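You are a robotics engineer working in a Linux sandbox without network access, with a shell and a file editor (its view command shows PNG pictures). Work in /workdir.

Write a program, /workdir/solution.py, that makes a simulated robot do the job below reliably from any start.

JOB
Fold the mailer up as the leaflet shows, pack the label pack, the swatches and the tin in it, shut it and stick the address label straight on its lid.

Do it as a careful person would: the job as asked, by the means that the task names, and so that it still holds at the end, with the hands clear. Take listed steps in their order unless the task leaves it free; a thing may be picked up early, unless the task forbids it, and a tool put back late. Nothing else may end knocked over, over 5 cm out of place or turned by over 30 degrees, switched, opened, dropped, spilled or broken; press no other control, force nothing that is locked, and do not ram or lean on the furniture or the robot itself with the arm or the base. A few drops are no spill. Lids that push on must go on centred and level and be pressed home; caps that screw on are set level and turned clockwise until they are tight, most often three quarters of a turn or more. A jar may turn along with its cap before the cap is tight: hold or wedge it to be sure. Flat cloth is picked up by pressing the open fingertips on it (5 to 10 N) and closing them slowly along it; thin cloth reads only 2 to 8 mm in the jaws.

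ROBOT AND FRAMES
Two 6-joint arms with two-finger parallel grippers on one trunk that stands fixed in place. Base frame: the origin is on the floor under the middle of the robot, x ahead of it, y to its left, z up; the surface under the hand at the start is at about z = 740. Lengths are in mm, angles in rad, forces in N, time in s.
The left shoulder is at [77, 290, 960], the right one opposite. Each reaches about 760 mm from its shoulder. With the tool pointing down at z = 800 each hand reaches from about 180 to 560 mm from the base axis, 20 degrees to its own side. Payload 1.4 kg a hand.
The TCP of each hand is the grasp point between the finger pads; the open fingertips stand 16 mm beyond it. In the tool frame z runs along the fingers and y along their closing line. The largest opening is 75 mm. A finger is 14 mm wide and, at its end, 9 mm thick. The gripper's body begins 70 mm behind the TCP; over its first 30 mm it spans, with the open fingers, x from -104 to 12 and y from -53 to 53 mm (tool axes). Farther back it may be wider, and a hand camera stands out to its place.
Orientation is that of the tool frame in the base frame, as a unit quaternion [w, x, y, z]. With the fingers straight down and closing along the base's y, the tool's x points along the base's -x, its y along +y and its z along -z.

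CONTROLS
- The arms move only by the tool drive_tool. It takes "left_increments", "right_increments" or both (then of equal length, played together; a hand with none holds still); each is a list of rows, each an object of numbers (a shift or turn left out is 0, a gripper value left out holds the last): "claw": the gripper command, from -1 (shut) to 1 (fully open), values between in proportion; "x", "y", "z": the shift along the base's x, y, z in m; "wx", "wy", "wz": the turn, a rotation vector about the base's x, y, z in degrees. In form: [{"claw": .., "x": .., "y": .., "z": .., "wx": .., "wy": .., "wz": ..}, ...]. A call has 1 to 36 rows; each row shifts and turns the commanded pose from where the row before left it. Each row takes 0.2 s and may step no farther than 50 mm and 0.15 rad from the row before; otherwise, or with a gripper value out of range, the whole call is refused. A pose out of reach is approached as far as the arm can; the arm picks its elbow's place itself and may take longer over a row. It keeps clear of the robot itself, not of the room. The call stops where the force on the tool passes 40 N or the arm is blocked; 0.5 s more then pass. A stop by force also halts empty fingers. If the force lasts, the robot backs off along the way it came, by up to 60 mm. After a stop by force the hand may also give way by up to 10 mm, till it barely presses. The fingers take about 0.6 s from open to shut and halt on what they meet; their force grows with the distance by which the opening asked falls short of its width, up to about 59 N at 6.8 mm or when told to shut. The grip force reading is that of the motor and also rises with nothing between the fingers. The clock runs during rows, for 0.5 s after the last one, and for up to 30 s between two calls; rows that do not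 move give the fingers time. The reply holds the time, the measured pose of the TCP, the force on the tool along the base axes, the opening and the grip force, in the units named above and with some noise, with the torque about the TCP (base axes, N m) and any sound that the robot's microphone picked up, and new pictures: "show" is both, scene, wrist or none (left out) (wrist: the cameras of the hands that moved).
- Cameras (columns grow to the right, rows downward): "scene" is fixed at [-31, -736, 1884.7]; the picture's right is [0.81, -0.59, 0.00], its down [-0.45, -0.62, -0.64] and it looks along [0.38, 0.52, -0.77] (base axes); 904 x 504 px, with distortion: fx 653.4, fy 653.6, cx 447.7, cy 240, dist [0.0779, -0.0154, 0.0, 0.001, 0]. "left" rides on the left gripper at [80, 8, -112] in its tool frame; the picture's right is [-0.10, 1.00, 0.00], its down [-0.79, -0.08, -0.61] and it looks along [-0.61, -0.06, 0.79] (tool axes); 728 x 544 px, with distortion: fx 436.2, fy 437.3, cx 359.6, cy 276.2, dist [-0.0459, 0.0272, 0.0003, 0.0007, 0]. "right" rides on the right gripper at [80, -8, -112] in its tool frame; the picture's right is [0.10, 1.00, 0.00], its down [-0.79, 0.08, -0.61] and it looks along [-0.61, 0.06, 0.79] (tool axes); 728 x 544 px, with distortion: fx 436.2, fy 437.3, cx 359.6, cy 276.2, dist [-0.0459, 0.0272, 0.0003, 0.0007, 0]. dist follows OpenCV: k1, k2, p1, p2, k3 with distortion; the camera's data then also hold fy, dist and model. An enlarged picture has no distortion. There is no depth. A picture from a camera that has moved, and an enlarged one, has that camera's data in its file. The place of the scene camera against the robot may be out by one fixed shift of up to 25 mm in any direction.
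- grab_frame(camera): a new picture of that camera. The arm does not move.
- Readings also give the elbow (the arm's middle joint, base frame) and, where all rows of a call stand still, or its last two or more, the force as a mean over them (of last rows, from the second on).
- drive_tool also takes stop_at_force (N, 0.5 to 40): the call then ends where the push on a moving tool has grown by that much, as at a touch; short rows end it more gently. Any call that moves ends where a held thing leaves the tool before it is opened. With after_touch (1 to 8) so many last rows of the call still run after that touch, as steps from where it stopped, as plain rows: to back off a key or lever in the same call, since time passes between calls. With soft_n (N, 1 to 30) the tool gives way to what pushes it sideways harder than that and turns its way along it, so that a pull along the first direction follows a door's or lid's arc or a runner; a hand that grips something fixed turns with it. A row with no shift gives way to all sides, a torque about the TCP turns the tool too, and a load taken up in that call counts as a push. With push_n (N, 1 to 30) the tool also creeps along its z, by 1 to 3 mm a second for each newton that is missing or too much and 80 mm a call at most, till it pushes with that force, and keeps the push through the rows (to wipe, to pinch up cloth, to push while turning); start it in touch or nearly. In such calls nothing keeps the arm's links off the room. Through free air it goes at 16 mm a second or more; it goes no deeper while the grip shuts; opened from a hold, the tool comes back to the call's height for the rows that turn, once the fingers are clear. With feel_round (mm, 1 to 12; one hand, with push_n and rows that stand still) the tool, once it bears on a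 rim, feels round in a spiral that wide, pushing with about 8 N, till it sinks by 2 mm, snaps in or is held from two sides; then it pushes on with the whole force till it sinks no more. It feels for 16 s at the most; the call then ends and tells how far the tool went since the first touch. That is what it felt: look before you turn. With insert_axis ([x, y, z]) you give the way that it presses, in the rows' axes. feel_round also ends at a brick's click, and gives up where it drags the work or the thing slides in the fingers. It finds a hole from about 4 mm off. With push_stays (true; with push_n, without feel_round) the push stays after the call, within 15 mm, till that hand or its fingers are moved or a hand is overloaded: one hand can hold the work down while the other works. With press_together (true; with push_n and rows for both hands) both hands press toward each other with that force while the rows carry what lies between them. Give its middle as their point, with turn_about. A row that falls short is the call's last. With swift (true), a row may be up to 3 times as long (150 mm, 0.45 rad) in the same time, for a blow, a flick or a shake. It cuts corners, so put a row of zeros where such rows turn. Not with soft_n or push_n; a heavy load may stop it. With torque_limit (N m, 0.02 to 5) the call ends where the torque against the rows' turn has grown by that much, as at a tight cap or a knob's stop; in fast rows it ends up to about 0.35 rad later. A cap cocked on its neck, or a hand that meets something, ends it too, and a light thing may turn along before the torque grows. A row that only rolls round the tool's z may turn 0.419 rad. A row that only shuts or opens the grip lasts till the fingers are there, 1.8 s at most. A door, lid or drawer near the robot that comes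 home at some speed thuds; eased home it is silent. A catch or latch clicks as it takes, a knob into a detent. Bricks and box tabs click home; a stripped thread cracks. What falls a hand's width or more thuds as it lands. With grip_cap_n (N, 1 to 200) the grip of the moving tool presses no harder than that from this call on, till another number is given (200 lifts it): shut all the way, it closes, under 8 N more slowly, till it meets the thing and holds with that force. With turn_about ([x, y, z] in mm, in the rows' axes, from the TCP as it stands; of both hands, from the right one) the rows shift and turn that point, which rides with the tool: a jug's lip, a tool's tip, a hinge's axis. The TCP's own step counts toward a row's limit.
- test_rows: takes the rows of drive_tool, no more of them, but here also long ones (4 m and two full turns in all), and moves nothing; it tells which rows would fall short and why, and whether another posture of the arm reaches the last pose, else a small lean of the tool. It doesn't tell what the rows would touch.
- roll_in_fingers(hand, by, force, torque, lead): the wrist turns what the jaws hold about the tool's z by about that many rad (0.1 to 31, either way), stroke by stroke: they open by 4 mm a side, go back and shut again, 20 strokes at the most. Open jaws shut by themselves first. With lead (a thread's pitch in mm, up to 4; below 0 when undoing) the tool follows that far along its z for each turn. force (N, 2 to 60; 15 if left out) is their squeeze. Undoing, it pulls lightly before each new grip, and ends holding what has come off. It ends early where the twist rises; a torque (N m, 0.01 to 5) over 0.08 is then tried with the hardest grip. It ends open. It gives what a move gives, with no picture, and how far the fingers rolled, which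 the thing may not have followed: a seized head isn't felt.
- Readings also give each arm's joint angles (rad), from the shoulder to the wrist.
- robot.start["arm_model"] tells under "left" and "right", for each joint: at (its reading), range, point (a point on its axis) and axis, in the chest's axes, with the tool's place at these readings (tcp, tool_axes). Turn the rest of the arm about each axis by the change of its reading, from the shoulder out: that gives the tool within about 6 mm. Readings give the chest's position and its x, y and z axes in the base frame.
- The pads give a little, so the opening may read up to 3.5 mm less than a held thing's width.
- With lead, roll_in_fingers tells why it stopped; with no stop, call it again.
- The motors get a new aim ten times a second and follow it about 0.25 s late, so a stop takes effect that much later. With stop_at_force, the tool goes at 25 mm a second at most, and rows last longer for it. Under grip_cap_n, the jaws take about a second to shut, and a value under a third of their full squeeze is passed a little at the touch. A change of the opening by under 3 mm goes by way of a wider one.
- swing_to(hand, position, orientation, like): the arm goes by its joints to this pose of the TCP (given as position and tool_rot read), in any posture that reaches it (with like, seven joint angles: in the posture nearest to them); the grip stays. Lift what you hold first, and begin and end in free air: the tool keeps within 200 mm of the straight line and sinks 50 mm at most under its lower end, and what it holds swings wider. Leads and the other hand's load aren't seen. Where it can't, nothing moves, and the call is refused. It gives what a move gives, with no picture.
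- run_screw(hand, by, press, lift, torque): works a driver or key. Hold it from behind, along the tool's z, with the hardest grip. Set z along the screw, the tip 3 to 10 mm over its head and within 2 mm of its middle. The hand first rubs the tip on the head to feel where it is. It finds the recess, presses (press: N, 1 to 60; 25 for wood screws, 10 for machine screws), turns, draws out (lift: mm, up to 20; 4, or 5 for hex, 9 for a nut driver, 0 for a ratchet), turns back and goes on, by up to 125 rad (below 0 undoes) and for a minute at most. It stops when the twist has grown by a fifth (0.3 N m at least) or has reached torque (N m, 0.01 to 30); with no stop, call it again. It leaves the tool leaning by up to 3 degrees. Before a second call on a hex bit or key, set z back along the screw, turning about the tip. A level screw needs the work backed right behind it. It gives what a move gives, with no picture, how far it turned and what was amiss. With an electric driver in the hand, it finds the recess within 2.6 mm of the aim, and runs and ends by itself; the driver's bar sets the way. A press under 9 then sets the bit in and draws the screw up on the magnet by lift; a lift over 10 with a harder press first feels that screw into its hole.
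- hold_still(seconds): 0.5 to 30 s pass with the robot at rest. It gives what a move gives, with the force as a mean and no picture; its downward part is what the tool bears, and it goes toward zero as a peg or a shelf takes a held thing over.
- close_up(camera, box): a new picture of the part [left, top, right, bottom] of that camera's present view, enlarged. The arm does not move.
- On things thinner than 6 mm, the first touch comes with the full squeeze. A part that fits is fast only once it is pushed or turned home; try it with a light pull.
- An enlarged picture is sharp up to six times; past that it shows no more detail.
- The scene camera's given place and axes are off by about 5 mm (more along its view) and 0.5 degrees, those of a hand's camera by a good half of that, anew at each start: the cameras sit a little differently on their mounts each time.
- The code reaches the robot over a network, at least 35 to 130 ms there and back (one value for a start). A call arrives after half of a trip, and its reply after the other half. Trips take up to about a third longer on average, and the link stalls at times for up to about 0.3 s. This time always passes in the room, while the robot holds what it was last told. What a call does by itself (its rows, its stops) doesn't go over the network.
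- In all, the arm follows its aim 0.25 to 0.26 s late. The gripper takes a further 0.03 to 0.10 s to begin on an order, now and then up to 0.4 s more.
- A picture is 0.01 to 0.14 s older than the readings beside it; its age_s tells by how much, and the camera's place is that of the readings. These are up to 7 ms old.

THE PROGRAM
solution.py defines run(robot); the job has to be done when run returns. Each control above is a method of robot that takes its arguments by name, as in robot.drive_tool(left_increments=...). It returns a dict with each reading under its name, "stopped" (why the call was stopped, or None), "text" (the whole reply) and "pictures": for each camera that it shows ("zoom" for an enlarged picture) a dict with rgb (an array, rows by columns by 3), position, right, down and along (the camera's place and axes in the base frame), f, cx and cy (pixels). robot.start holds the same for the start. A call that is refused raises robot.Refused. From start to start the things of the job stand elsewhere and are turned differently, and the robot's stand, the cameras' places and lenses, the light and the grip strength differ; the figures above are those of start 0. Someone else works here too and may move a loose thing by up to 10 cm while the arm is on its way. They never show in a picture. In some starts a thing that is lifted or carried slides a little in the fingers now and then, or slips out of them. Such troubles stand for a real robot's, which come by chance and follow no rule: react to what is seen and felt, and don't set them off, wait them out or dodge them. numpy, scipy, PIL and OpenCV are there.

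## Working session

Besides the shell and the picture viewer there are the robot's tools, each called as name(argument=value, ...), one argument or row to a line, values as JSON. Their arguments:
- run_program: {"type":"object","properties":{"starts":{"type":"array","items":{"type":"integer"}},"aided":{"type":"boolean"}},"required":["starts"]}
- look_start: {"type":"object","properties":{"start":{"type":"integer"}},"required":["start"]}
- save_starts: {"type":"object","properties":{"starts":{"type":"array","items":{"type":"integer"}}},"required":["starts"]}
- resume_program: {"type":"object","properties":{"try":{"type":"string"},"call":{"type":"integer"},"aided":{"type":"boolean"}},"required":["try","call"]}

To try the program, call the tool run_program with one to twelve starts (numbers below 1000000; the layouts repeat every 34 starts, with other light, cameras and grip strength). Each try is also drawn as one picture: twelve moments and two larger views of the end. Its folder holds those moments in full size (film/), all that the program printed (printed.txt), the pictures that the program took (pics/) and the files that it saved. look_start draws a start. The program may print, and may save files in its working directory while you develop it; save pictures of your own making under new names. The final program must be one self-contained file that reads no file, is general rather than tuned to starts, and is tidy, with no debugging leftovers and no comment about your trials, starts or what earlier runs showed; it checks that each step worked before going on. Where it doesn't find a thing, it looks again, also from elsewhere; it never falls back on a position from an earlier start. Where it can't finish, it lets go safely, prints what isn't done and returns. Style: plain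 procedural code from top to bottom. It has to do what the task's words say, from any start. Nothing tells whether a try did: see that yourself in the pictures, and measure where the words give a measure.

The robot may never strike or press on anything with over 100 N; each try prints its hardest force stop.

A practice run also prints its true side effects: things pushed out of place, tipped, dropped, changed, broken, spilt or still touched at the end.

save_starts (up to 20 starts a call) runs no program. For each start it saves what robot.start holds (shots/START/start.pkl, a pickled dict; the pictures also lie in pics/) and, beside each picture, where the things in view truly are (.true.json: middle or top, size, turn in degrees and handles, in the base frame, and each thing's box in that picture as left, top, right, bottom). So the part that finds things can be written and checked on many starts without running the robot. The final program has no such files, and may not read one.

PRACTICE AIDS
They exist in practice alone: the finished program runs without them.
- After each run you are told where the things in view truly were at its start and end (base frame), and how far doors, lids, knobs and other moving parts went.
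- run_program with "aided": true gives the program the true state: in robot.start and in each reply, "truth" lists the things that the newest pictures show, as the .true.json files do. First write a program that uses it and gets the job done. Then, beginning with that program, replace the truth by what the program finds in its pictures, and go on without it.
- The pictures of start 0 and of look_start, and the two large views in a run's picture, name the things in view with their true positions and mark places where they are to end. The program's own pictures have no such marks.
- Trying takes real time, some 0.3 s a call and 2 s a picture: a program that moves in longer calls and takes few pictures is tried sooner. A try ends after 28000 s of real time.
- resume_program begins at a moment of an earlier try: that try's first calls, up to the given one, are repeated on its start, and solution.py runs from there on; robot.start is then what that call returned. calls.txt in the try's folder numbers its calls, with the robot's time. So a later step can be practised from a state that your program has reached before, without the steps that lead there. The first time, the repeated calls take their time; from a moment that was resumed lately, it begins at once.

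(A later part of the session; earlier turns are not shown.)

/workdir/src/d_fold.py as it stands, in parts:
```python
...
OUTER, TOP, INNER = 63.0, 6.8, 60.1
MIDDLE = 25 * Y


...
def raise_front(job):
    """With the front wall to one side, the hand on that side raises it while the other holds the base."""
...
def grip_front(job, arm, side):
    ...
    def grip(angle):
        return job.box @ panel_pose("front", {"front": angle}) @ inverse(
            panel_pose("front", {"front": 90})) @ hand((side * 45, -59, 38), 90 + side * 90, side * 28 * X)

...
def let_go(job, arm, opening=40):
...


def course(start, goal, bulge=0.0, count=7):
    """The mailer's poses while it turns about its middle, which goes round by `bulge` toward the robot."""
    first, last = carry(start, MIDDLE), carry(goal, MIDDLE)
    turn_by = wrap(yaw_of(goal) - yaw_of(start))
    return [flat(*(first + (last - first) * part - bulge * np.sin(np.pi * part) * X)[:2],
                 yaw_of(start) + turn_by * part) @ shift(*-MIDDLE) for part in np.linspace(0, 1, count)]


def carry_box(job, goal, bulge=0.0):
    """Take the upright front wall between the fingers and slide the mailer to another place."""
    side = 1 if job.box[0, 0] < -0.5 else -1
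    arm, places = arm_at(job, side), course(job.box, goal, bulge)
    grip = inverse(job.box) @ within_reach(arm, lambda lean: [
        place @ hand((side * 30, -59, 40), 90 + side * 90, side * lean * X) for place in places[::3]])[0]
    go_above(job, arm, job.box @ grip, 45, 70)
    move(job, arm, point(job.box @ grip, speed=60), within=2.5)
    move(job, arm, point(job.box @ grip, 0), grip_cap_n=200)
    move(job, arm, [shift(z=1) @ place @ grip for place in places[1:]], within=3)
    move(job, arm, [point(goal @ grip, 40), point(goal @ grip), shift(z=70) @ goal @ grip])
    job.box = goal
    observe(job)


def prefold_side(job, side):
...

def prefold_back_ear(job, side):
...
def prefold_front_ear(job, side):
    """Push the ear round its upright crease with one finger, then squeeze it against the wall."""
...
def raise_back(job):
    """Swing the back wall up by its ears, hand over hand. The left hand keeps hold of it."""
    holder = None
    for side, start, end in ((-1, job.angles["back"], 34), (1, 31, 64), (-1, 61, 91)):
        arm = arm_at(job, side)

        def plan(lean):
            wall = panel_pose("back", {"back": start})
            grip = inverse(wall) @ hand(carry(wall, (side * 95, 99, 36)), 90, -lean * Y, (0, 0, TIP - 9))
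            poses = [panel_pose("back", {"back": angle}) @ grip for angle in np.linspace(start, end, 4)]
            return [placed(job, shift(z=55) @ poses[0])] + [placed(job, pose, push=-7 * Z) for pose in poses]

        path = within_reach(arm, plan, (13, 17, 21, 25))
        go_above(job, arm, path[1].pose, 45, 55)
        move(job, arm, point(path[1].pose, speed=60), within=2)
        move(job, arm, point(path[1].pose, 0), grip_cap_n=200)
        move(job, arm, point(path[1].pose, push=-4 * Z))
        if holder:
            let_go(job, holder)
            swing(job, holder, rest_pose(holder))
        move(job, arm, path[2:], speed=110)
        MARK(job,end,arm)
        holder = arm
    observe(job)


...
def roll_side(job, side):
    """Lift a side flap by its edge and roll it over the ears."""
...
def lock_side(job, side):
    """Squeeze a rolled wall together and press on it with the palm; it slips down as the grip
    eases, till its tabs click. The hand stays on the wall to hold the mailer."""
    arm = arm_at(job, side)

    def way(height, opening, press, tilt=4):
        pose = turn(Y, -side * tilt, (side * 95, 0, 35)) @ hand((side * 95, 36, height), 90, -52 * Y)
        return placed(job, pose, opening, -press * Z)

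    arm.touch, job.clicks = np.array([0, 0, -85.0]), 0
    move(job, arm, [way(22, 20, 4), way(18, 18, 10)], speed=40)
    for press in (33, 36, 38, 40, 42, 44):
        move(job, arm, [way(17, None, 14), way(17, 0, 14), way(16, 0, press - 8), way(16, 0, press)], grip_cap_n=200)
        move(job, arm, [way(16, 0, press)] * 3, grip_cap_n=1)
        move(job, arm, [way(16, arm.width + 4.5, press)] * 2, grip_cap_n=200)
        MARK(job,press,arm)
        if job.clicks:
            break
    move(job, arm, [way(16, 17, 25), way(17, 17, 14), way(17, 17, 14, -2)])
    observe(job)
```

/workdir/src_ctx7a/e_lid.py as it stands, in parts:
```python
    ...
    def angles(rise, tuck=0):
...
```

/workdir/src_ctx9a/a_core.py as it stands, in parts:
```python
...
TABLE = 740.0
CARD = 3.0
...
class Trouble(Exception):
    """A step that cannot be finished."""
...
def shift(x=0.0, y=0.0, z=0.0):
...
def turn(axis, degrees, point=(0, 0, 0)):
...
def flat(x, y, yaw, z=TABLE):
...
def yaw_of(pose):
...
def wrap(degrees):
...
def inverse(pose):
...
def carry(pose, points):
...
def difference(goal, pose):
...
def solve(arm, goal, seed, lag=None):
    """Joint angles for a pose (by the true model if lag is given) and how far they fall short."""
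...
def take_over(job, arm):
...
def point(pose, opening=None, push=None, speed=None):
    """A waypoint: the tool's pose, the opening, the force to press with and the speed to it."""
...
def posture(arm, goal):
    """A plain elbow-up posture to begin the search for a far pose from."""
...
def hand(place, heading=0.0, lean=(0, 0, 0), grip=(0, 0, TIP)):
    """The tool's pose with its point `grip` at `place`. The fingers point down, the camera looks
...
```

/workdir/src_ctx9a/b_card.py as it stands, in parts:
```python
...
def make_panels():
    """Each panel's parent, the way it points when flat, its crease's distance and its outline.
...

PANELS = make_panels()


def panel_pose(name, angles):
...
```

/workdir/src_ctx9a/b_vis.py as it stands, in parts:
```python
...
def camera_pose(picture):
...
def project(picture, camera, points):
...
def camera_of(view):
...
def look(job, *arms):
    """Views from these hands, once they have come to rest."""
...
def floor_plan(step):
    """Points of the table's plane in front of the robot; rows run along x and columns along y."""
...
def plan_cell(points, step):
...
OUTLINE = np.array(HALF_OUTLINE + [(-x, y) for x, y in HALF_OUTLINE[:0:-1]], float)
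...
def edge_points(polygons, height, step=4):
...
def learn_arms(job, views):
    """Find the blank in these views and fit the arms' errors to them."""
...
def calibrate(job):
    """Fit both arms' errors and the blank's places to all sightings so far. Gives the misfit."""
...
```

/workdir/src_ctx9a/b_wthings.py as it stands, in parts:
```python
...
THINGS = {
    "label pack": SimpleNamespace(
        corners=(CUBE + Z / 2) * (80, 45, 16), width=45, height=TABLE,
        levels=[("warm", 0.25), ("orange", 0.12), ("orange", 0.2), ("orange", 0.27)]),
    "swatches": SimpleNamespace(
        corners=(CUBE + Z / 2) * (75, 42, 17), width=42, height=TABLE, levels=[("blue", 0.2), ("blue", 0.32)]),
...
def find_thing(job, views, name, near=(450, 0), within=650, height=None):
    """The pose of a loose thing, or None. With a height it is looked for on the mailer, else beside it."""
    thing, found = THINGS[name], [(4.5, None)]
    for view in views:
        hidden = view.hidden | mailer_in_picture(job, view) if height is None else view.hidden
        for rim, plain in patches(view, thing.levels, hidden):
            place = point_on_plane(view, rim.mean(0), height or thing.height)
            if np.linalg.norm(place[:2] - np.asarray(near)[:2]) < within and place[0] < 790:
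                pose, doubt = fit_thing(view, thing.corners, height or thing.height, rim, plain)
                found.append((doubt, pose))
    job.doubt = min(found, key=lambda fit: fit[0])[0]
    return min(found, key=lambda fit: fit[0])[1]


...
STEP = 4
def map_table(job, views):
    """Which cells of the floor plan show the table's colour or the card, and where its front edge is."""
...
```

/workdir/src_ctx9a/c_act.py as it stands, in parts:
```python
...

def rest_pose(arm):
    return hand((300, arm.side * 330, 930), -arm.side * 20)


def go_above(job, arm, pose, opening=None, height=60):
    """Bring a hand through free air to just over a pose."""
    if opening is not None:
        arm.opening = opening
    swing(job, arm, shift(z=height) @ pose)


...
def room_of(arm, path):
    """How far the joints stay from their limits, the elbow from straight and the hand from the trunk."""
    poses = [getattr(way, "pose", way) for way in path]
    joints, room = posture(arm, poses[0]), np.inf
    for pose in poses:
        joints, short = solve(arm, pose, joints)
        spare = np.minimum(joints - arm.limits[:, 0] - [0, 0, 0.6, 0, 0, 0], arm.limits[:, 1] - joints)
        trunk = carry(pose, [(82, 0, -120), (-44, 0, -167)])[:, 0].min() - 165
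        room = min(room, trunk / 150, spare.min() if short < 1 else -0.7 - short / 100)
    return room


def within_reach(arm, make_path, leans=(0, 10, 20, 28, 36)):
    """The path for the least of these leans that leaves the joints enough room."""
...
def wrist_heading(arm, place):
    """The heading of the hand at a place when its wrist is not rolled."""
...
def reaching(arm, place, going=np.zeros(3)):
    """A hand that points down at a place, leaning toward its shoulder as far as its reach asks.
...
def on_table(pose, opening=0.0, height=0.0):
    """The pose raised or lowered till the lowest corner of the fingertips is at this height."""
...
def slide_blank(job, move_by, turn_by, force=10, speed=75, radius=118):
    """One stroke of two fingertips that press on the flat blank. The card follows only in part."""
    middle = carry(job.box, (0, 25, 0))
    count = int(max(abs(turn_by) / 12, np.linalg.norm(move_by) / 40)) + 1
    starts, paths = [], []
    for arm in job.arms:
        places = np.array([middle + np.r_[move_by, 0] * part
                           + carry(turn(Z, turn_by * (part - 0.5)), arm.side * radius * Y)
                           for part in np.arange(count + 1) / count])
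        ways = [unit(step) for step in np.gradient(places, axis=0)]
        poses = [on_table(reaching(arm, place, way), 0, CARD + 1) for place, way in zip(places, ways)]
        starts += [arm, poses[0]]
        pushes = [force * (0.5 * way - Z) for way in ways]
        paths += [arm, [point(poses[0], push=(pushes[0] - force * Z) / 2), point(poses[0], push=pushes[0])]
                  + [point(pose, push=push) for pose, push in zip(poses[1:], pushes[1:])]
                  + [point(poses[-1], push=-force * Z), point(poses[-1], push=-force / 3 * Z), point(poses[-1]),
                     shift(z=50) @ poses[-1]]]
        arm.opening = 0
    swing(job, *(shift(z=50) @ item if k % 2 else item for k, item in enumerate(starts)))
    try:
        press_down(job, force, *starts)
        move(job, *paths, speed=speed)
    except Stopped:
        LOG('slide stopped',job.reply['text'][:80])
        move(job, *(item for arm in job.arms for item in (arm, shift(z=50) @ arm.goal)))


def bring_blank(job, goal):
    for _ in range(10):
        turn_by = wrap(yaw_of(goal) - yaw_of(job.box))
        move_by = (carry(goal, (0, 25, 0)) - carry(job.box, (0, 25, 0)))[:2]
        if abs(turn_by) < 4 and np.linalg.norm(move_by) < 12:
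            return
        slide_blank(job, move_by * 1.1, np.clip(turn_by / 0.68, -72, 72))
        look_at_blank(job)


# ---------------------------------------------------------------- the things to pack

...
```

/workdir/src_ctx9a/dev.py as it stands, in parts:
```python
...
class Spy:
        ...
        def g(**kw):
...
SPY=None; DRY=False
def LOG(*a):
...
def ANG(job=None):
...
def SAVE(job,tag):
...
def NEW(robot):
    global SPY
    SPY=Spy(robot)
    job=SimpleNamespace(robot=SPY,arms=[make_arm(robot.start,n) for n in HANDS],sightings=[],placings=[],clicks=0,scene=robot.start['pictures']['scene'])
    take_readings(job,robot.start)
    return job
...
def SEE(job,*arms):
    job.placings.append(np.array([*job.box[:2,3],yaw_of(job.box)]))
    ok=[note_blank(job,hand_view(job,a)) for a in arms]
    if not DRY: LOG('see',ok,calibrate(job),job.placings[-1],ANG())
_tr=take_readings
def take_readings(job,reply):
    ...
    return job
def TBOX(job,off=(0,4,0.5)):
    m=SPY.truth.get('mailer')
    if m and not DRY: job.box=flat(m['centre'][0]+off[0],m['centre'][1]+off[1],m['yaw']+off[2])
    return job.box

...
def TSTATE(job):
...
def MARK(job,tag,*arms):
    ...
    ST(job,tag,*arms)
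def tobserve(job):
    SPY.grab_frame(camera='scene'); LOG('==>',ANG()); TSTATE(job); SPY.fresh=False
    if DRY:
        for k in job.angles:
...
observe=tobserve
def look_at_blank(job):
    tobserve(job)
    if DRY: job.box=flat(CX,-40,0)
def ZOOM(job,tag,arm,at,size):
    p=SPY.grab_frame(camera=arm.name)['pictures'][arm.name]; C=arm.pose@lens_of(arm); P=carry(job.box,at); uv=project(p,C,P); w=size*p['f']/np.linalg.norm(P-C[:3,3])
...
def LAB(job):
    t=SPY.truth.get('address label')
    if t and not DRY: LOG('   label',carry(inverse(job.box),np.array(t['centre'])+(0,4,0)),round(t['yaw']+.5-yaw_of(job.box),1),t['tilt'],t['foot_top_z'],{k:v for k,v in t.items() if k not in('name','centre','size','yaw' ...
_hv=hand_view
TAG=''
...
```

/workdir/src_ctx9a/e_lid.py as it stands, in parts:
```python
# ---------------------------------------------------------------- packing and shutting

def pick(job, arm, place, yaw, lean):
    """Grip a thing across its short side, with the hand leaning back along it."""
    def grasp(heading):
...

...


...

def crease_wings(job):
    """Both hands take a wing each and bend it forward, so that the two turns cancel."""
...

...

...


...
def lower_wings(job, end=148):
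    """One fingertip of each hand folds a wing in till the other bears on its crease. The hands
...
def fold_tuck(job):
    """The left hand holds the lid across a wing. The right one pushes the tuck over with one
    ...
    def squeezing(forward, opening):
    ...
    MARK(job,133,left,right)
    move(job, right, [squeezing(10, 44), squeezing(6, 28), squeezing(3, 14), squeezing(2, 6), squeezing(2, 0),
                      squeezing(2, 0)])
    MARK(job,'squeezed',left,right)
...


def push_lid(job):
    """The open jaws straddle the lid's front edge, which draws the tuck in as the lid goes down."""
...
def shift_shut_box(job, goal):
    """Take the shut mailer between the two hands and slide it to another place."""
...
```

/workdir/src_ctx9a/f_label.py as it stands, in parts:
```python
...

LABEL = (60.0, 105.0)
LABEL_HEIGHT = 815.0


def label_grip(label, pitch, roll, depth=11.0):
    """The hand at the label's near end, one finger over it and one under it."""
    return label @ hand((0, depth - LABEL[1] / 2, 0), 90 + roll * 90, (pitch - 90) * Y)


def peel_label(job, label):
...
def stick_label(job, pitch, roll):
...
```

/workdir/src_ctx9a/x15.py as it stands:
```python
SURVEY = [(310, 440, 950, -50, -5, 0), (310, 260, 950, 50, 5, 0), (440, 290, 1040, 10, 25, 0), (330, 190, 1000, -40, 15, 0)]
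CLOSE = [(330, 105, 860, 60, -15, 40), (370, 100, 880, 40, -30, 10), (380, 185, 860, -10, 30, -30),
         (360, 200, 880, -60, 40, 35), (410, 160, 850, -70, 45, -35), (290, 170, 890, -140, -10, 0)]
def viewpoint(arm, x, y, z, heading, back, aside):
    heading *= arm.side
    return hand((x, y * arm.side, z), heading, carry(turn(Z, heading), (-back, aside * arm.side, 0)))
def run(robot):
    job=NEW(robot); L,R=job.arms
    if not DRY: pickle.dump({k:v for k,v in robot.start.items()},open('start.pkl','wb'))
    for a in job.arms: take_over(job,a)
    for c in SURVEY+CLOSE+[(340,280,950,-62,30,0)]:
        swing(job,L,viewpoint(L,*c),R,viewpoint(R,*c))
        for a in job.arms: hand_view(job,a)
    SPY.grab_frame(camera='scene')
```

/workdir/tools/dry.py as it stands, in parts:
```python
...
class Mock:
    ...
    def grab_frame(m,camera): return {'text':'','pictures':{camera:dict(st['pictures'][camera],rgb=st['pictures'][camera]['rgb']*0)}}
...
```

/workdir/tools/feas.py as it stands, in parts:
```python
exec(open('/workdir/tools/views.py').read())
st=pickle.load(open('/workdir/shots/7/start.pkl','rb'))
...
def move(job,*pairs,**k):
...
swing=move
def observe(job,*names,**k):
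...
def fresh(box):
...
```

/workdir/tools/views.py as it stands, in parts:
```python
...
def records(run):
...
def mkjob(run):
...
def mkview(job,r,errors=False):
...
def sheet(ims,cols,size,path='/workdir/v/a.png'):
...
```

```bash
cd /workdir && python3 - <<'E'
p='src/c_act.py'; s=open(p).read()
s=s.replace('''def rest_pose(arm):
    return hand((300, arm.side * 330, 930), -arm.side * 20)
''','''SURVEY = [(310, 440, 950, -50, -5, 0), (310, 260, 950, 50, 5, 0), (440, 290, 1040, 10, 25, 0),
          (330, 190, 1000, -40, 15, 0)]
CLOSE = [(330, 105, 860, 60, -15, 40), (370, 100, 880, 40, -30, 10), (380, 185, 860, -10, 30, -30),
         (360, 200, 880, -60, 40, 35), (410, 160, 850, -70, 45, -35), (290, 170, 890, -140, -10, 0)]
REST = (340, 280, 950, -62, 30, 0)


def viewpoint(arm, x, y, z, heading, back, aside):
    """A pose to look from, given for the left hand and mirrored for the right one."""
    heading *= arm.side
    return hand((x, y * arm.side, z), heading, carry(turn(Z, heading), (-back, aside * arm.side, 0)))


def look_from(job, place, *arms):
    swing(job, *(item for arm in arms for item in (arm, viewpoint(arm, *place))))
    return look(job, *arms)


def rest_pose(arm):
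    return viewpoint(arm, *REST)
''')
s=s[:s.index('# ---------------------------------------------------------------- the things to pack')].rstrip()+'\n\n\n'
s=s.replace("carry(job.box, (0, 25, 0))","carry(job.box, MIDDLE)").replace("carry(goal, (0, 25, 0))","carry(goal, MIDDLE)").replace("        look_at_blank(job)\n","        observe(job)\n")
open(p,'w').write(s)
p='src/d_fold.py'; s=open(p).read()
s=s.replace("MIDDLE = 25 * Y\n","")
a=s.index('def course('); b=s.index('def carry_box')
course=s[a:b]; s=s[:a]+s[b:]
s=s.replace('''        holder = arm
    observe(job)''','''        holder = arm
    job.angles["back"] = 90
    observe(job, "back")''').replace('''way(17, 17, 14, -2)])
    observe(job)''','''way(17, 17, 14, -2)])
    job.angles.update({("outer", side): 90, ("top", side): 85, ("inner", side): 95})''')
open(p,'w').write(s)
p='src/b_card.py'; s=open(p).read()
s=s.replace("PANELS = make_panels()\n","PANELS = make_panels()\nMIDDLE = 25 * Y\n").rstrip()+'\n\n\n'+course
open(p,'w').write(s)
p='src/b_wthings.py'; s=open(p).read()
s=s.replace("    job.doubt = min(found, key=lambda fit: fit[0])[0]\n","")
open(p,'w').write(s)
p='src/f_label.py'; s=open(p).read()
s=s.replace('''LABEL = (60.0, 105.0)
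LABEL_HEIGHT = 815.0


''','').replace("LABEL[1]","LABEL_SIZE[1]")
open(p,'w').write(s)
p='src/e_lid.py'; s=open(p).read()
a=s.index('def pick('); b=s.index('def crease_wings')
s=s[:a]+s[b:]
s=s.replace("packing and shutting","shutting the lid").replace('''squeezing(3, 14), squeezing(2, 6), squeezing(2, 0),
                      squeezing(2, 0)])''','''squeezing(4, 16), squeezing(4, 16)])''')
open(p,'w').write(s)
E
cat > src/c_plan.py <<'E'
# ---------------------------------------------------------------- where to work

PACKED = {"label pack": SimpleNamespace(hand=0, down=-40, final=-42, heading=90, lean=26),
          "swatches": SimpleNamespace(hand=0, down=22, final=0, heading=90, lean=22),
          "tin": SimpleNamespace(hand=1, down=52, final=52, heading=180, lean=0)}
RIM = edge_points([OUTLINE], 0, 14)[0]
HANDS_AT_SIDES = np.array([(side * x, y, 0) for side in (-1, 1)
                           for x, y in ((324, -7), (324, 50), (324, 111), (313, -70), (252, 189))])


def distances(mask):
    """Each cell's distance from a mask, negative within it."""
    outside, inside = (cv2.distanceTransform(part.astype(np.uint8), cv2.DIST_L2, 5) for part in (~mask, mask))
    return (outside - inside) * STEP


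def value_at(plan, points):
    cells = plan_cell(points, STEP)
    return plan[np.clip(cells[..., 1], 0, plan.shape[0] - 1), np.clip(cells[..., 0], 0, plan.shape[1] - 1)]


def covered(poses, outline):
    mask = np.zeros(floor_plan(STEP).shape[:2], np.uint8)
    for pose in poses:
        cv2.fillPoly(mask, [plan_cell(carry(pose, np.c_[outline, np.zeros(len(outline))]), STEP)], 1)
    return mask > 0


def plan_places(job, views):
    """Choose where the front wall and where the sides are folded, clear of all that stands on the table."""
    table, job.edge = map_table(job, views)
    plan = floor_plan(STEP)
    loose = np.array([job.things[name][:3, 3] for name in PACKED])
    blocked = (table == 0) & (plan[..., 0] > job.edge + 40)
    blocked &= np.linalg.norm(plan[:, :, None] - loose, axis=-1).min(-1) > 68
    blocked = cv2.morphologyEx(blocked.astype(np.uint8), cv2.MORPH_OPEN, np.ones((5, 5), np.uint8)) > 0
    feeder = np.array([(-65, -30), (65, -30), (65, 90), (-65, 90)])
    job.clearance = distances(blocked | covered([job.things["address label"]], feeder))

    def cost(poses, points, margin):
        points = np.vstack([carry(pose, points) for pose in poses])
        return np.max(np.maximum(margin - value_at(job.clearance, points), 0))

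    def sweep(first):
        turned = flat(*carry(first, MIDDLE)[:2], yaw_of(job.box) + np.clip(
            wrap(yaw_of(first) - yaw_of(job.box)), -45, 45)) @ shift(*-MIDDLE)
        return course(job.box, turned)[1:] + course(turned, first, count=12)

    def cost_of_sides(place):
        x, y, yaw = place
        return (cost([flat(*place)], np.vstack([RIM, HANDS_AT_SIDES]), 22) + 2 * max(0, job.edge + 72 - x)
                + abs(x - 390) / 10 + abs(y + 15) / 15 + abs(yaw + 94) / 2)

    def cost_of_front(choice):
        first, bulge = choice
        return (cost([first], RIM, 25) + 0.5 * cost(sweep(first), RIM, 20) + 2 * max(0, job.edge + 75 - first[0, 3])
                + cost(course(first, job.second, bulge, 13), RIM, 15) + abs(wrap(yaw_of(first) - yaw_of(job.box))) / 7
                + bulge / 10 + np.linalg.norm(carry(first, MIDDLE)[:2] - (400, 0)) / 12)

    job.second = flat(*min(((x, y, yaw) for x in range(365, 416, 10) for y in range(-70, 71, 10)
                            for yaw in (-100, -94, -88, -82)), key=cost_of_sides))
    job.first, job.bulge = min(((flat(x, y, yaw) @ shift(*-MIDDLE), bulge) for x in range(370, 441, 15)
                                for y in range(-80, 81, 20) for yaw in (0, 180) for bulge in (0, 25, 50)),
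                               key=cost_of_front)
    swept = covered(sweep(job.first) + course(job.first, job.second, job.bulge, 13), OUTLINE)
    job.swept = distances(swept | covered([job.second], np.array([(-262, -20), (262, -20), (262, 50), (-262, 50)])))
    sideways = [pose[1, 3] for pose in job.things.values()]
    job.sides = min(-335, *sideways), max(335, *sideways)


def parking_spot(job, arm, name):
    """A place on the table within easy reach, away from the mailer's way and from the other things."""
    plan = floor_plan(STEP)
    reach = np.linalg.norm(plan[..., :2] - arm.points[0][:2], axis=-1)
    others = np.min([np.linalg.norm(plan - job.things[other][:3, 3], axis=-1) for other in PACKED if other != name], 0)
    room = np.minimum.reduce([job.swept - 45, job.clearance - 75, others - 85, np.full(reach.shape, 40)])
    allowed = ((abs(reach - 365) < 90) & (plan[..., 0] > job.edge + 50) & (plan[..., 1] * arm.side > 0)
               & (plan[..., 1] > job.sides[0]) & (plan[..., 1] < job.sides[1]))
    worth = room - np.linalg.norm(plan - job.things[name][:3, 3], axis=-1) / 40
    return plan[allowed][np.argmax(worth[allowed])]


E
cat > src/c_things.py <<'E'
# ---------------------------------------------------------------- the things to pack

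def seek(job, arm, name):
    """Find a loose thing anew: from where the hand is, else from elsewhere. Tells if the first look did."""
    before = job.things[name]
    for place in [None, REST] + SURVEY:
        pose = find_thing(job, look_from(job, place, arm) if place else look(job, arm), name,
                          before[:3, 3], 400 if place else 130)
        if pose is not None:
            turned = 0 if name == "tin" else (yaw_of(pose) - yaw_of(before) + 90) % 180 - 90
            job.things[name] = flat(*pose[:2, 3], yaw_of(before) + turned, pose[2, 3])
            return place is None
    raise Trouble(f"the {name} is nowhere to be seen")


def gripping(place, heading, lean):
    """The hand round a thing on the table, leaning back along it."""
    return on_table(hand(place, heading, carry(turn(Z, heading), -lean * X)), 0, 2.5)


def grasp_for(job, arm, name, leans):
    """The best of the grips across a thing's short side, and its lean; None where none is in reach."""
    place, found = job.things[name][:3, 3], [(0.0, None, None)]
    headings = (wrist_heading(arm, place) + np.array([0, 35, -35, 70, -70]) if name == "tin"
                else yaw_of(job.things[name]) + np.array([0, 180]))
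    for heading in headings:
        for lean in leans:
            pose = gripping(place, heading, lean)
            plate = carry(pose, [(x, y, -60) for x in (-104, 10) for y in (-60, 60)])
            room = min(room_of(arm, [shift(z=70) @ pose, pose]), 0.3) - 0.04
            found.append((room * np.interp(value_at(job.clearance, plate).min(), [-20, 15], [0.1, 1]), pose, lean))
    return max(found, key=lambda grasp: grasp[0])[1:]


def draw_near(job, arm, name):
    """Reach over a thing with the open fingers and rake it toward the shoulder."""
    place = job.things[name][:3, 3]
    outward = carry(turn(Z, wrist_heading(arm, place)), X)
    poses = [on_table(reaching(arm, place + outward * length), 30, 5) for length in (48, 10, -30, -70)]
    go_above(job, arm, poses[0], 30, 50)
    move(job, arm, [shift(z=20) @ poses[0], point(poses[0], speed=30)], within=2.5)
    move(job, arm, poses[1:] + [shift(*outward * 10 + Z * 70) @ poses[-1]], speed=70)


def holds(arm, name):
    return abs(arm.width - THINGS[name].width + 1) < 6


def pick(job, arm, name, leans):
    """Take a thing from the table. Gives the hand's lean, or None if it isn't in the hand."""
    for _ in range(4):
        before = job.things[name]
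        pose, lean = grasp_for(job, arm, name, leans)
        if pose is None:
            return None
        go_above(job, arm, pose, 75, 70)
        if not seek(job, arm, name) or np.abs(difference(job.things[name], before) * [1, 1, 1, 0, 0, 120]).max() > 20:
            continue
        pose = job.things[name] @ inverse(before) @ pose
        try:
            move(job, arm, shift(z=26) @ pose, within=2, grip_cap_n=30)
            move(job, arm, [point(pose, speed=40), point(pose, 0), point(pose)])
        except Stopped:
            move(job, arm, [point(arm.goal, 75), shift(z=70) @ arm.goal])
            continue
        move(job, arm, shift(z=25) @ pose)
        if holds(arm, name):
            return lean
        move(job, arm, [point(pose, speed=60), point(pose, 75), point(pose), shift(z=70) @ pose])
    return None


def park(job, name):
    """See to it that a thing lies out of the mailer's way, where the hand can take it for packing."""
    arm = job.arms[PACKED[name].hand]
    for _ in range(5):
        place, spot = job.things[name][:3, 3], parking_spot(job, arm, name)
        if (value_at(job.swept, place) > min(62, value_at(job.swept, spot) - 12)
                and grasp_for(job, arm, name, [PACKED[name].lean])[0] is not None):
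            return
        lean = pick(job, arm, name, (0, 15, 28, 38, 45))
        LOG('park',name,place,spot,lean)
        if lean is None:
            draw_near(job, arm, name)
        else:
            low = value_at(job.clearance, np.linspace(job.things[name][:3, 3], spot, 12)).min() > 70
            start, goal = shift(z=-25) @ arm.goal, gripping(spot, wrist_heading(arm, spot), lean)
            lift = shift(z=40 if low else 100)
            move(job, arm, [lift @ start, lift @ goal, shift(z=15) @ goal], speed=160)
            move(job, arm, [point(shift(z=1) @ goal, speed=35), point(goal, 75), point(goal), shift(z=70) @ goal])
            job.things[name] = flat(*spot[:2], wrist_heading(arm, spot))
        seek(job, arm, name)
    raise Trouble(f"the {name} could not be moved out of the way")


def lay_in(job, arm, name):
    """Lower what the hand holds into the mailer and push it along the floor to its place."""
    way = PACKED[name]

    def pose(across, height):
        return on_table(job.box @ hand((across, -3, 0), way.heading, -way.lean * Y), 0, CARD + height)

    beside = shift(*job.box[:3, :3] @ (-arm.side * 130, -45, 0)) @ pose(way.down, 100)
    swing(job, arm, shift(z=75) @ arm.goal)
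    swing(job, arm, beside)
    move(job, arm, [pose(way.down, 90), pose(way.down, 72)], within=2.5)
    if holds(arm, name):
        move(job, arm, [pose(way.down, 25), point(pose(way.down, 5), speed=50), point(pose(way.final, 5), speed=40)])
        MARK(job,'in',arm)
        move(job, arm, [point(pose(way.final, 3.5)), point(pose(way.final, 3.5), arm.width + 8),
                        point(pose(way.final, 3.5)), point(pose(way.final, 30), speed=60)])
    move(job, arm, pose(way.final, 110))


def look_inside(job, arm):
    arm.opening = 0
    swing(job, arm, job.box @ hand((-arm.side * 45, -14, 135), 90 - arm.side * 90, -10 * Y))
    return look(job, arm)


def is_packed(job, views, name):
    pose = find_thing(job, views, name, job.box[:3, 3], 100, TABLE + CARD)
    LOG('inside',name,None if pose is None else (carry(inverse(job.box),pose[:3,3]),round(yaw_of(inverse(job.box)@pose))))
    return pose is not None and np.all(np.abs(carry(inverse(job.box), pose[:3, 3])[:2]) < (76, 45))


def pack(job, name):
    arm = job.arms[PACKED[name].hand]
    for _ in range(4):
        if pick(job, arm, name, [PACKED[name].lean]) is not None:
            lay_in(job, arm, name)
            if is_packed(job, look_inside(job, arm), name):
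                return
            swing(job, arm, rest_pose(arm))
            seek(job, arm, name)
        park(job, name)
    raise Trouble(f"the {name} could not be packed")


E
cat > src/g_main.py <<'E'
# ---------------------------------------------------------------- the job

def survey(job):
    """Find the blank, the things and the free room, and learn the arms' errors on the way."""
    for arm in job.arms:
        take_over(job, arm)
    views = [view for place in SURVEY + CLOSE + [REST] for view in look_from(job, place, *job.arms)]
    if not learn_arms(job, views):
        raise Trouble("the blank was not found")
    for name in THINGS:
        job.things[name] = find_thing(job, views, name)
        if job.things[name] is None:
            raise Trouble(f"the {name} was not found")
    label = job.things["address label"] @ turn(Z, 0)
    if label[:2, 1] @ (label[:2, 3] - job.arms[1].points[0][:2]) < 0:
        job.things["address label"] = label @ turn(Z, 180)
    plan_places(job, views)


def settle(job, goal):
    """Carry the mailer to a place, unless it stands there."""
    for _ in range(3):
        if np.linalg.norm(job.box[:2, 3] - goal[:2, 3]) > 12 or abs(wrap(yaw_of(job.box) - yaw_of(goal))) > 2.5:
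            carry_box(job, goal)


def stage_a(job):
    for name in PACKED:
        park(job, name)
    observe(job)
    bring_blank(job, job.first)


def stage_b(job):
    raise_front(job)
    carry_box(job, job.second, job.bulge)
    settle(job, job.second)


def stage_c(job):
    for side in (1, -1):
        prefold_side(job, side)
    for side in (1, -1):
        prefold_back_ear(job, side)
    for side in (1, -1):
        prefold_front_ear(job, side)


def stage_d(job):
    left, right = job.arms
    raise_back(job)
    roll_side(job, 1)
    lock_side(job, 1)
    let_go(job, left)
    observe(job, "back", ("inner", -1))
    roll_side(job, -1)
    lock_side(job, -1)
    let_go(job, left, 30)
    let_go(job, right, 30)
    observe(job, "back", "lid")


def stage_e(job):
    settle(job, flat(np.clip(job.edge + 64, 382, 405), 0, -90))
    for name in PACKED:
        pack(job, name)
    observe(job)
    settle(job, flat(np.clip(job.edge + 64, 382, 405), 0, -90))


def stage_f(job):
    fold_tuck(job)
    observe(job, "tuck", "lid")
    crease_wings(job)
    observe(job, ("wing", -1), ("wing", 1), "lid")
    lower_wings(job, 146)
    observe(job, "lid")
    push_lid(job)
    observe(job, "lid")


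def stage_g(job):
    right = job.arms[1]
    shift_shut_box(job, flat(440, 0, -74))
    observe(job, "lid")
    peel_label(job, see_label(job))
    stick_label(job, 28, -1 if right.pose[:3, 0] @ Y > 0 else 1)
    observe(job, "lid")


E
python3 - <<'E'
p='/workdir/src/dev.py'; s=open(p).read()
a=s.index('def TBOX('); b=s.index('TN={')
s=s[:a]+'''def TPOSE(job,name,z=TABLE):
    m=SPY.truth[name]; return job.D@flat(*m['centre'][:2],m['yaw'],z)
def TBOX(job):
    if not DRY: job.box=TPOSE(job,'mailer')
'''+s[b:]
a=s.index('def tobserve('); b=s.index('def ZOOM')
s=s[:a]+'''def observe(job,*names):
    global TAG
    TAG=('observe',names,dict(job.angles),job.box.copy())
    look_from(job,REST,*[a for a in job.arms if not a.push.any()]); TAG=''
    SPY.grab_frame(camera='scene'); SPY.fresh=False
    with open('states.pkl','ab') as f: pickle.dump((SPY.n,dict(SPY.truth),job.D),f)
    if not DRY: LOG('==>',ANG()); TSTATE(job); return
    if not names and job.angles['front']==0 and getattr(job,'dry',0): job.box=job.first
    job.dry=1
    for k in names: job.angles[k]={'front':22 if job.angles[k]<17 else 88,'back':job.angles[k],'lid':job.angles[k],'tuck':88}.get(k,{'wing':35,'front ear':-38}.get(k[0],22))
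def see_label(job):
    global TAG
    R=job.arms[1]; p=job.things['address label'][:3,3]; h=wrist_heading(R,p); TAG='label'
    for back,up,dh in((60,75,0),(40,110,35)):
        swing(job,R,reaching(R,p+carry(turn(Z,h+dh),(-back,0,up)))); look(job,R)
    TAG=''
    if DRY: return job.things['address label']
    L=TPOSE(job,'address label',LABEL_HEIGHT); return L if L[:3,1]@job.things['address label'][:3,1]>0 else L@turn(Z,180)
'''+s[b:]
s=s.replace("clicks=0,scene=","clicks=0,things={},angles={k:0. for k in PANELS},scene=").replace("    if not DRY:\n        p={k:x","    if not DRY:\n        p={k:x")
s=s[:s.index('_hv=hand_view')]+s[s.index('_hv=hand_view'):]+'''
def BEGIN(robot):
    job=NEW(robot)
    if DRY:
        for a in job.arms: take_over(job,a)
        j=pickle.load(open(os.environ.get('JOB','/workdir/v/job.pkl'),'rb')); job.__dict__.update(j); job.D=np.eye(4); return job
    pickle.dump(dict(robot.start),open('start.pkl','wb'))
    survey(job); m=SPY.truth['mailer']; job.D=job.box@inverse(flat(*m['centre'][:2],m['yaw']))
    LOG('survey',len(job.sightings),round(calibrate(job),2),'edge',job.edge,'first',job.first[:2,3],round(yaw_of(job.first)),job.bulge,'second',job.second[:2,3],round(yaw_of(job.second)))
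    return job
if True:
    _seek=seek
    def seek(job,arm,name): return True if DRY else _seek(job,arm,name)
    _ip=is_packed
    def is_packed(job,v,name): return True if DRY else _ip(job,v,name)
    _ho=holds
    def holds(arm,name): return True if DRY else _ho(arm,name)
def STAGES(job,letters):
    for c in letters:
        globals()['stage_'+c](job); SAVE(job,c)
'''
open(p,'w').write(s)
E
cat > tools/plan.py <<'E'
exec(open('/workdir/tools/views.py').read())
ims=[]
for run in sys.argv[1:]:
    job=mkjob(run); job.angles={}; job.things={}; V=[mkview(job,r) for r in records(run)[:22]]
    ck=f'/workdir/v/cal_{run}.pkl'
    if os.path.exists(ck):
        job.box,E,job.things=pickle.load(open(ck,'rb'))
        for a,e in zip(job.arms,E): a.error=e
        for v in V: v.camera=camera_of(v)
    else:
        learn_arms(job,V); job.things={n:find_thing(job,V,n) for n in THINGS}; pickle.dump((job.box,[a.error for a in job.arms],job.things),open(ck,'wb'))
    L=job.things['address label']
    if L[:2,1]@(L[:2,3]-job.arms[1].points[0][:2])<0: job.things['address label']=L@turn(Z,180)
    t=time.time(); plan_places(job,V); t=time.time()-t
    pickle.dump({k:v for k,v in job.__dict__.items() if k not in('robot','arms','sightings')},open(f'/workdir/v/job{run.split("start")[1]}.pkl','wb'))
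    im=np.full((*job.swept.shape,3),200,np.uint8); im[job.swept<0]=(240,220,150); im[job.clearance<0]=(90,90,90); im[(job.swept<0)&(job.clearance<0)]=(255,0,0); im[job.edge//STEP]=(0,0,255)
    for P,c in((job.box,(0,0,0)),(job.first,(0,150,0)),(job.second,(200,0,200))): cv2.polylines(im,[plan_cell(carry(P,np.c_[OUTLINE,OUTLINE[:,0]*0]),STEP)],True,c,1)
    o=''
    for n,w in PACKED.items():
        a=job.arms[w.hand]; p=job.things[n][:3,3]; sp=parking_spot(job,a,n); cv2.circle(im,tuple(map(int,plan_cell(p,STEP))),8,(0,0,0),1)
        ok=value_at(job.swept,p)>min(62,value_at(job.swept,sp)-12) and grasp_for(job,a,n,[w.lean])[0] is not None
        if not ok: o+=f' {n[0]}:{value_at(job.swept,p):.0f}->{value_at(job.swept,sp):.0f} lean {grasp_for(job,a,n,(0,15,28,38,45))[1]}'; job.things[n]=flat(*sp[:2],0); cv2.circle(im,tuple(map(int,plan_cell(sp,STEP))),8,(0,120,255),2)
    print(run,f'{t:.1f}s edge',job.edge,'first',job.first[:2,3],round(yaw_of(job.first)),job.bulge,'second',job.second[:2,3],round(yaw_of(job.second)),o)
    im=im[::-1,::-1].copy(); cv2.putText(im,run[9:],(3,15),0,.5,(255,255,255),2); ims.append(im)
sheet(ims,min(len(ims),3),(450,289))
E
ls src; python3 -W ignore tools/plan.py 079_start30 080_start4 080_start12 080_start22 080_start10 080_start13
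```

```text
a_core.py
b_card.py
b_vis.py
b_wthings.py
c_act.py
c_plan.py
c_things.py
d_fold.py
dev.py
e1.py
e2.py
e_lid.py
f_label.py
g_main.py
kin0.py
vis0.py
x1.py
x10.py
x11.py
x12.py
x13.py
x14.py
x15.py
x2.py
x3.py
x4.py
x5.py
x6.py
x7.py
x8.py
x9.py
z_wrap.py
079_start30 1.8s edge 192 first [400. -25.] 0 0 second [375.  70.] -100  l:241->230 lean None
080_start4 2.3s edge 248 first [400.  85.] 180 0 second [365.  70.] -100  s:60->86 lean 0
080_start12 1.7s edge 288 first [400. -25.] 0 25 second [385. -40.] -94  l:-87->79 lean 0 s:-20->64 lean 0
080_start22 1.6s edge 296 first [400.  25.] 180 0 second [385. -20.] -94  l:-28->113 lean 0 s:47->88 lean 0 t:44->86 lean 0
080_start10 1.6s edge 196 first [400.  25.] 180 0 second [365. -30.] -94  l:47->86 lean 0 s:-54->88 lean 0 t:38->88 lean 15
080_start13 1.7s edge 240 first [385.  45.] 180 0 second [365.  50.] -94  l:30->86 lean 0 t:-24->80 lean 15
```

View /workdir/v/a.png

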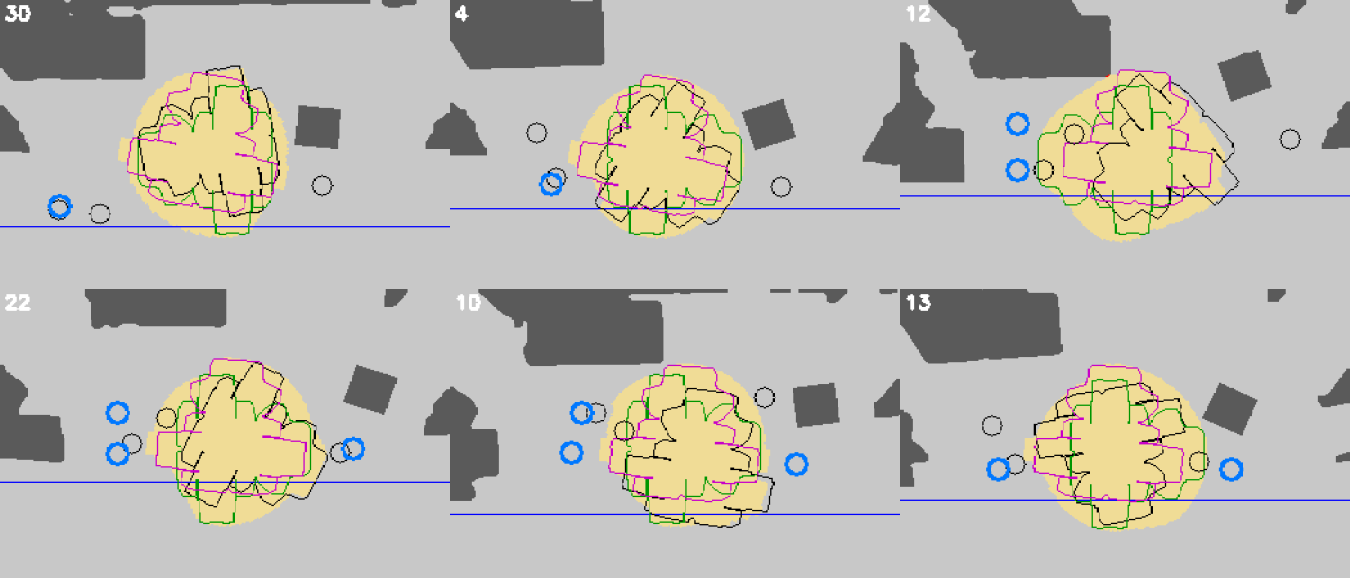

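```bash
cd /workdir && cat > /tmp/g.py <<'E'
exec(open('/workdir/tools/feas.py').read())
job=fresh((0,0,0)); job.__dict__.update(pickle.load(open('v/job30.pkl','rb'))); L=job.arms[0]
T=job.things['label pack']; print(T[:3,3],yaw_of(T))
for h in(0,180):
  for lean in(0,15,26):
    p=gripping(T[:3,3],yaw_of(T)+h,lean); print(h,lean,round(room_of(L,[p]),2),carry(p,[(82,0,-120),(-44,0,-167)]).round().tolist(),solve(L,p,posture(L,p))[0])
ims=[]
for s in (0,30):
    st=pickle.load(open(f'shots/{s}/start.pkl','rb')); p=st['pictures']['scene']; im=p['rgb'].copy(); C=camera_pose(p)
    for y in range(-500,501,100):
        for x in (0,140): cv2.circle(im,tuple(map(int,project(p,C,np.array([x,y,900.])))),2,(255,0,0) if y else (0,255,0),-1)
    ims.append(im)
sheet(ims,2,(723,403))
E
python3 /tmp/g.py
```

```text
[242.6 514.8 740. ] 10.862203251468715
0 0 -0.02 [[162.0, 499.0, 878.0], [286.0, 523.0, 926.0]] [-0.8  0.5  2.1  0.5  1.6 -0.6]
0 15 -0.23 [[130.0, 493.0, 854.0], [238.0, 514.0, 932.0]] [-0.9  0.4  2.4  0.2  1.4 -0.7]
0 26 -0.36 [[112.0, 490.0, 832.0], [203.0, 507.0, 929.0]] [-1.   0.3  2.5 -0.   1.3 -0.7]
180 0 -1.29 [[323.0, 530.0, 878.0], [199.0, 507.0, 925.0]] [-1.   0.3  2.5  0.3  1.6  2.1]
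180 15 -1.56 [[355.0, 536.0, 854.0], [247.0, 516.0, 932.0]] [-0.9  0.5  2.2  0.7  1.7  2.1]
180 26 -1.77 [[374.0, 540.0, 832.0], [283.0, 522.0, 929.0]] [-0.8  0.6  2.   0.9  1.8  2.1]
```

View /workdir/v/a.png

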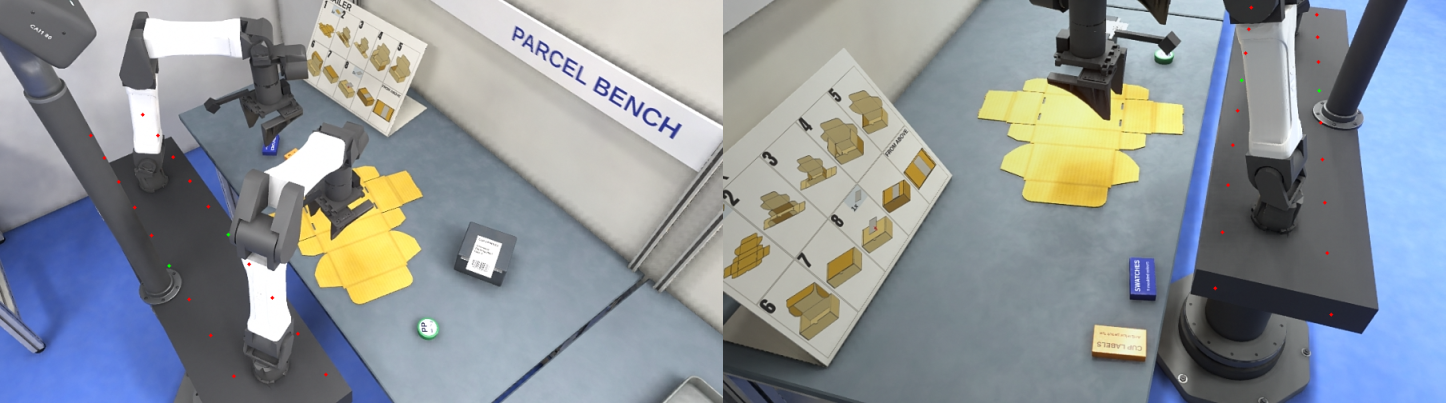

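```bash
cd /workdir && python3 - <<'E'
p='src/c_act.py'; s=open(p).read()
s=s.replace('''        trunk = carry(pose, [(82, 0, -120), (-44, 0, -167)])[:, 0].min() - 165
''','''        trunk = (np.abs(carry(pose, [(82, 0, -120), (-44, 0, -167)])[:, :2]) - (165, 485)).max(1).min()
''')
open(p,'w').write(s)
p='src/c_plan.py'; s=open(p).read()
s=s.replace("def parking_spot(job, arm, name):","def parking_spot(job, arm, name, lean=0):").replace("allowed = ((abs(reach - 365) < 90) &","allowed = ((abs(reach - 365 - 4 * min(lean, 0)) < 90) &")
open(p,'w').write(s)
p='src/c_things.py'; s=open(p).read()
s=s.replace("(0, 15, 28, 38, 45))","(0, 15, 28, 38, 45, -15))").replace('''        else:
            low =''','''        else:
            spot = parking_spot(job, arm, name, lean)
            low =''')
s=s.replace("    raise Trouble(f\"the {name} could not be moved","    raise Trouble(f\"the {name} could not be moved")
open(p,'w').write(s)
E
cat > src/x16.py <<'E'
def run(robot):
    global MARKS
    MARKS=False
    job=BEGIN(robot)
    if DRY:
        STAGES(job,'abcde'); job.angles.update(lid=-1,back=87); fold_tuck(job); observe(job); crease_wings(job); observe(job,('wing',1),('wing',-1)); lower_wings(job,146); job.angles['lid']=45; observe(job); push_lid(job); observe(job); stage_g(job)
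    else: STAGES(job,'abcdefg')
E
./mk x16.py; for j in 12 22; do (JOB=/workdir/v/job$j.pkl python3 -W ignore tools/dry.py $j 2>&1 | grep -E '!!|EXC|time|rror' | cut -c1-170); done
```

```text
[19 26s] EXC KeyError('front') [('run', "STAGES(job,'abcde')
time 26
KeyError: 'front'
[25 36s] EXC KeyError('front') [('run', "STAGES(job,'abcde')
time 36
KeyError: 'front'
```

```bash
cd /workdir && sed -i "s/job.__dict__.update(j); job.D/job.__dict__.update(j); job.angles={k:0. for k in PANELS}; job.D/" src/dev.py && ./mk x16.py; for j in 12 22; do (JOB=/workdir/v/job$j.pkl python3 -W ignore tools/dry.py $j 2>&1 | grep -E '!!|EXC|time|rror' | cut -c1-170); done
```

```text
[304 439s] !! STAGES/stage_e/pack/lay_in hands 7 [ -84   38 -167] [ -72  -47 -167] table 151
[305 441s] !! STAGES/stage_e/pack/lay_in hands -56 [ -69   24 -167] [ -44    0 -224] table 124
[306 443s] !! STAGES/stage_e/pack/lay_in hands -43 [ -69   24 -167] [ -44    0 -240] table 56
[307 445s] !! STAGES/stage_e/pack/lay_in hands -35 [ -44    0 -124] [ -44    0 -240] table 51
[308 447s] !! STAGES/stage_e/pack/lay_in hands -44 [ -69   24 -167] [ -44    0 -240] table 101
[309 448s] !! STAGES/stage_e/pack/look_inside hands -74 [ -43    1 -175] [ -43   -1 -175] table 173
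[312 449s] !! STAGES/stage_e/observe/look_from hands -60 [ -82   40 -167] [ -82  -40 -167] table 178
[380 543s] EXC Trouble('the right hand cannot reach [ 593. -
time 543
[170 243s] !! STAGES/stage_c/prefold_front_ear hands 23 [-104  -22  -55] [-104   23  -55] table 48
[310 447s] !! STAGES/stage_e/pack/lay_in hands 7 [ -84   38 -167] [ -72  -48 -167] table 151
[311 452s] !! STAGES/stage_e/pack/lay_in hands -56 [ -84   38 -167] [ -44    0 -224] table 124
[312 454s] !! STAGES/stage_e/pack/lay_in hands -43 [ -69   24 -167] [ -44    0 -240] table 56
[313 455s] !! STAGES/stage_e/pack/lay_in hands -35 [ -44    0 -124] [ -44    0 -240] table 51
[314 457s] !! STAGES/stage_e/pack/lay_in hands -45 [ -69   24 -167] [ -44    0 -240] table 101
[315 458s] !! STAGES/stage_e/pack/look_inside hands -75 [ -43    1 -175] [ -43   -1 -175] table 173
[318 459s] !! STAGES/stage_e/observe/look_from hands -60 [ -82   40 -167] [ -82  -40 -167] table 178
[386 553s] EXC Trouble('the right hand cannot reach [ 515. -
time 553
```

```bash
cd /workdir && python3 - <<'E'
p='src/c_things.py'; s=open(p).read()
s=s.replace('''            if is_packed(job, look_inside(job, arm), name):
                return
            swing(job, arm, rest_pose(arm))
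''','''            if is_packed(job, look_inside(job, arm), name):
                return
''').replace('''    return look(job, arm)


def is_packed''','''    views = look(job, arm)
    swing(job, arm, rest_pose(arm))
    return views


def is_packed''')
open(p,'w').write(s)
p='src/dev.py'; s=open(p).read()
s=s.replace('''    for back,up,dh in((60,75,0),(40,110,35)):
        swing(job,R,reaching(R,p+carry(turn(Z,h+dh),(-back,0,up)))); look(job,R)
''','''    R.opening=75
    for dh in(95,60):
        swing(job,R,within_reach(R,lambda lean:[hand(p,h+dh,carry(turn(Z,h),-lean*X),(-20,0,125))])[0]); look(job,R)
''')
open(p,'w').write(s)
E
./mk x16.py; for j in 12 22 4 30; do (JOB=/workdir/v/job$j.pkl python3 -W ignore tools/dry.py $j 2>&1 | grep -E '!!|EXC|time|rror' | cut -c1-170); done
```

```text
time 591
[170 243s] !! STAGES/stage_c/prefold_front_ear hands 23 [-104  -22  -55] [-104   23  -55] table 48
time 599
[49 63s] !! STAGES/stage_b/carry_box/go_above hands -2 [-104  -31  -58] [ -75   46 -167] table 161
[50 68s] !! STAGES/stage_b/carry_box hands 5 [-104  -23  -55] [ -75   46 -167] table 90
[141 197s] !! STAGES/stage_c/prefold_front_ear hands 21 [-104  -23  -55] [-104   22  -55] table 47
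[142 199s] !! STAGES/stage_c/prefold_front_ear hands 22 [-104   12  -55] [-104  -14  -55] table 46
time 578
[32 41s] EXC Trouble('the label pack could not be moved out 
time 41
```

```bash
cd /workdir && python3 - <<'E'
p='src/c_act.py'; s=open(p).read()
s=s.replace('''    """Bring a hand through free air to just over a pose."""
    if opening is not None:
        arm.opening = opening
''','''    """Bring a hand through free air to just over a pose. A hand that rests near there makes way."""
    other = job.arms[arm.side > 0]
    if np.allclose(other.goal, rest_pose(other)) and pose[1, 3] * other.side > 20:
        swing(job, other, viewpoint(other, *SURVEY[0]))
    arm.opening = opening
''').replace("def go_above(job, arm, pose, opening=None, height=60):","def go_above(job, arm, pose, opening, height):")
open(p,'w').write(s)
p='src/c_plan.py'; s=open(p).read()
s=s.replace("(plan[..., 0] > job.edge + 50)","(plan[..., 0] > max(330, job.edge + 50))")
open(p,'w').write(s)
p='src/d_fold.py'; s=open(p).read()
s=s.replace("hand((side * 45, -59, 38)","hand((side * 52, -59, 38)")
open(p,'w').write(s)
E
./mk x16.py; for j in 4 30 10 13; do (JOB=/workdir/v/job$j.pkl python3 -W ignore tools/dry.py $j 2>&1 | grep -E '!!|EXC|time|rror' | cut -c1-170); done; cat l2 last
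```

```text
time 585
[384 557s] !! stage_g/peel_label hands 399  table 70 LIMIT right j3 0.06 PLATE
[385 558s] !! stage_g/peel_label hands 412  table 70 PLATE
[385 558s] !! stage_g/peel_label hands 412  table 70 PLATE
time 592
time 605
time 590
#!/bin/bash
cd /workdir; cat $(./last)/log.txt | sed -E 's/[a-zA-Z]+~-?[0-9]+ //g; s/[lr][fb]e=(89|90|91|92) //g; s/[lr]W=-?[0-2] //g; s/; the commanded pose is now the measured one//' | sed -E "s/[lr][OPI]=(8[4-9]|9[0-5]) //g" | cut -c1-${2:-200} | tail -${1:-40}
#!/bin/bash
ls -d /workdir/runs/*/ | sort | tail -1
```

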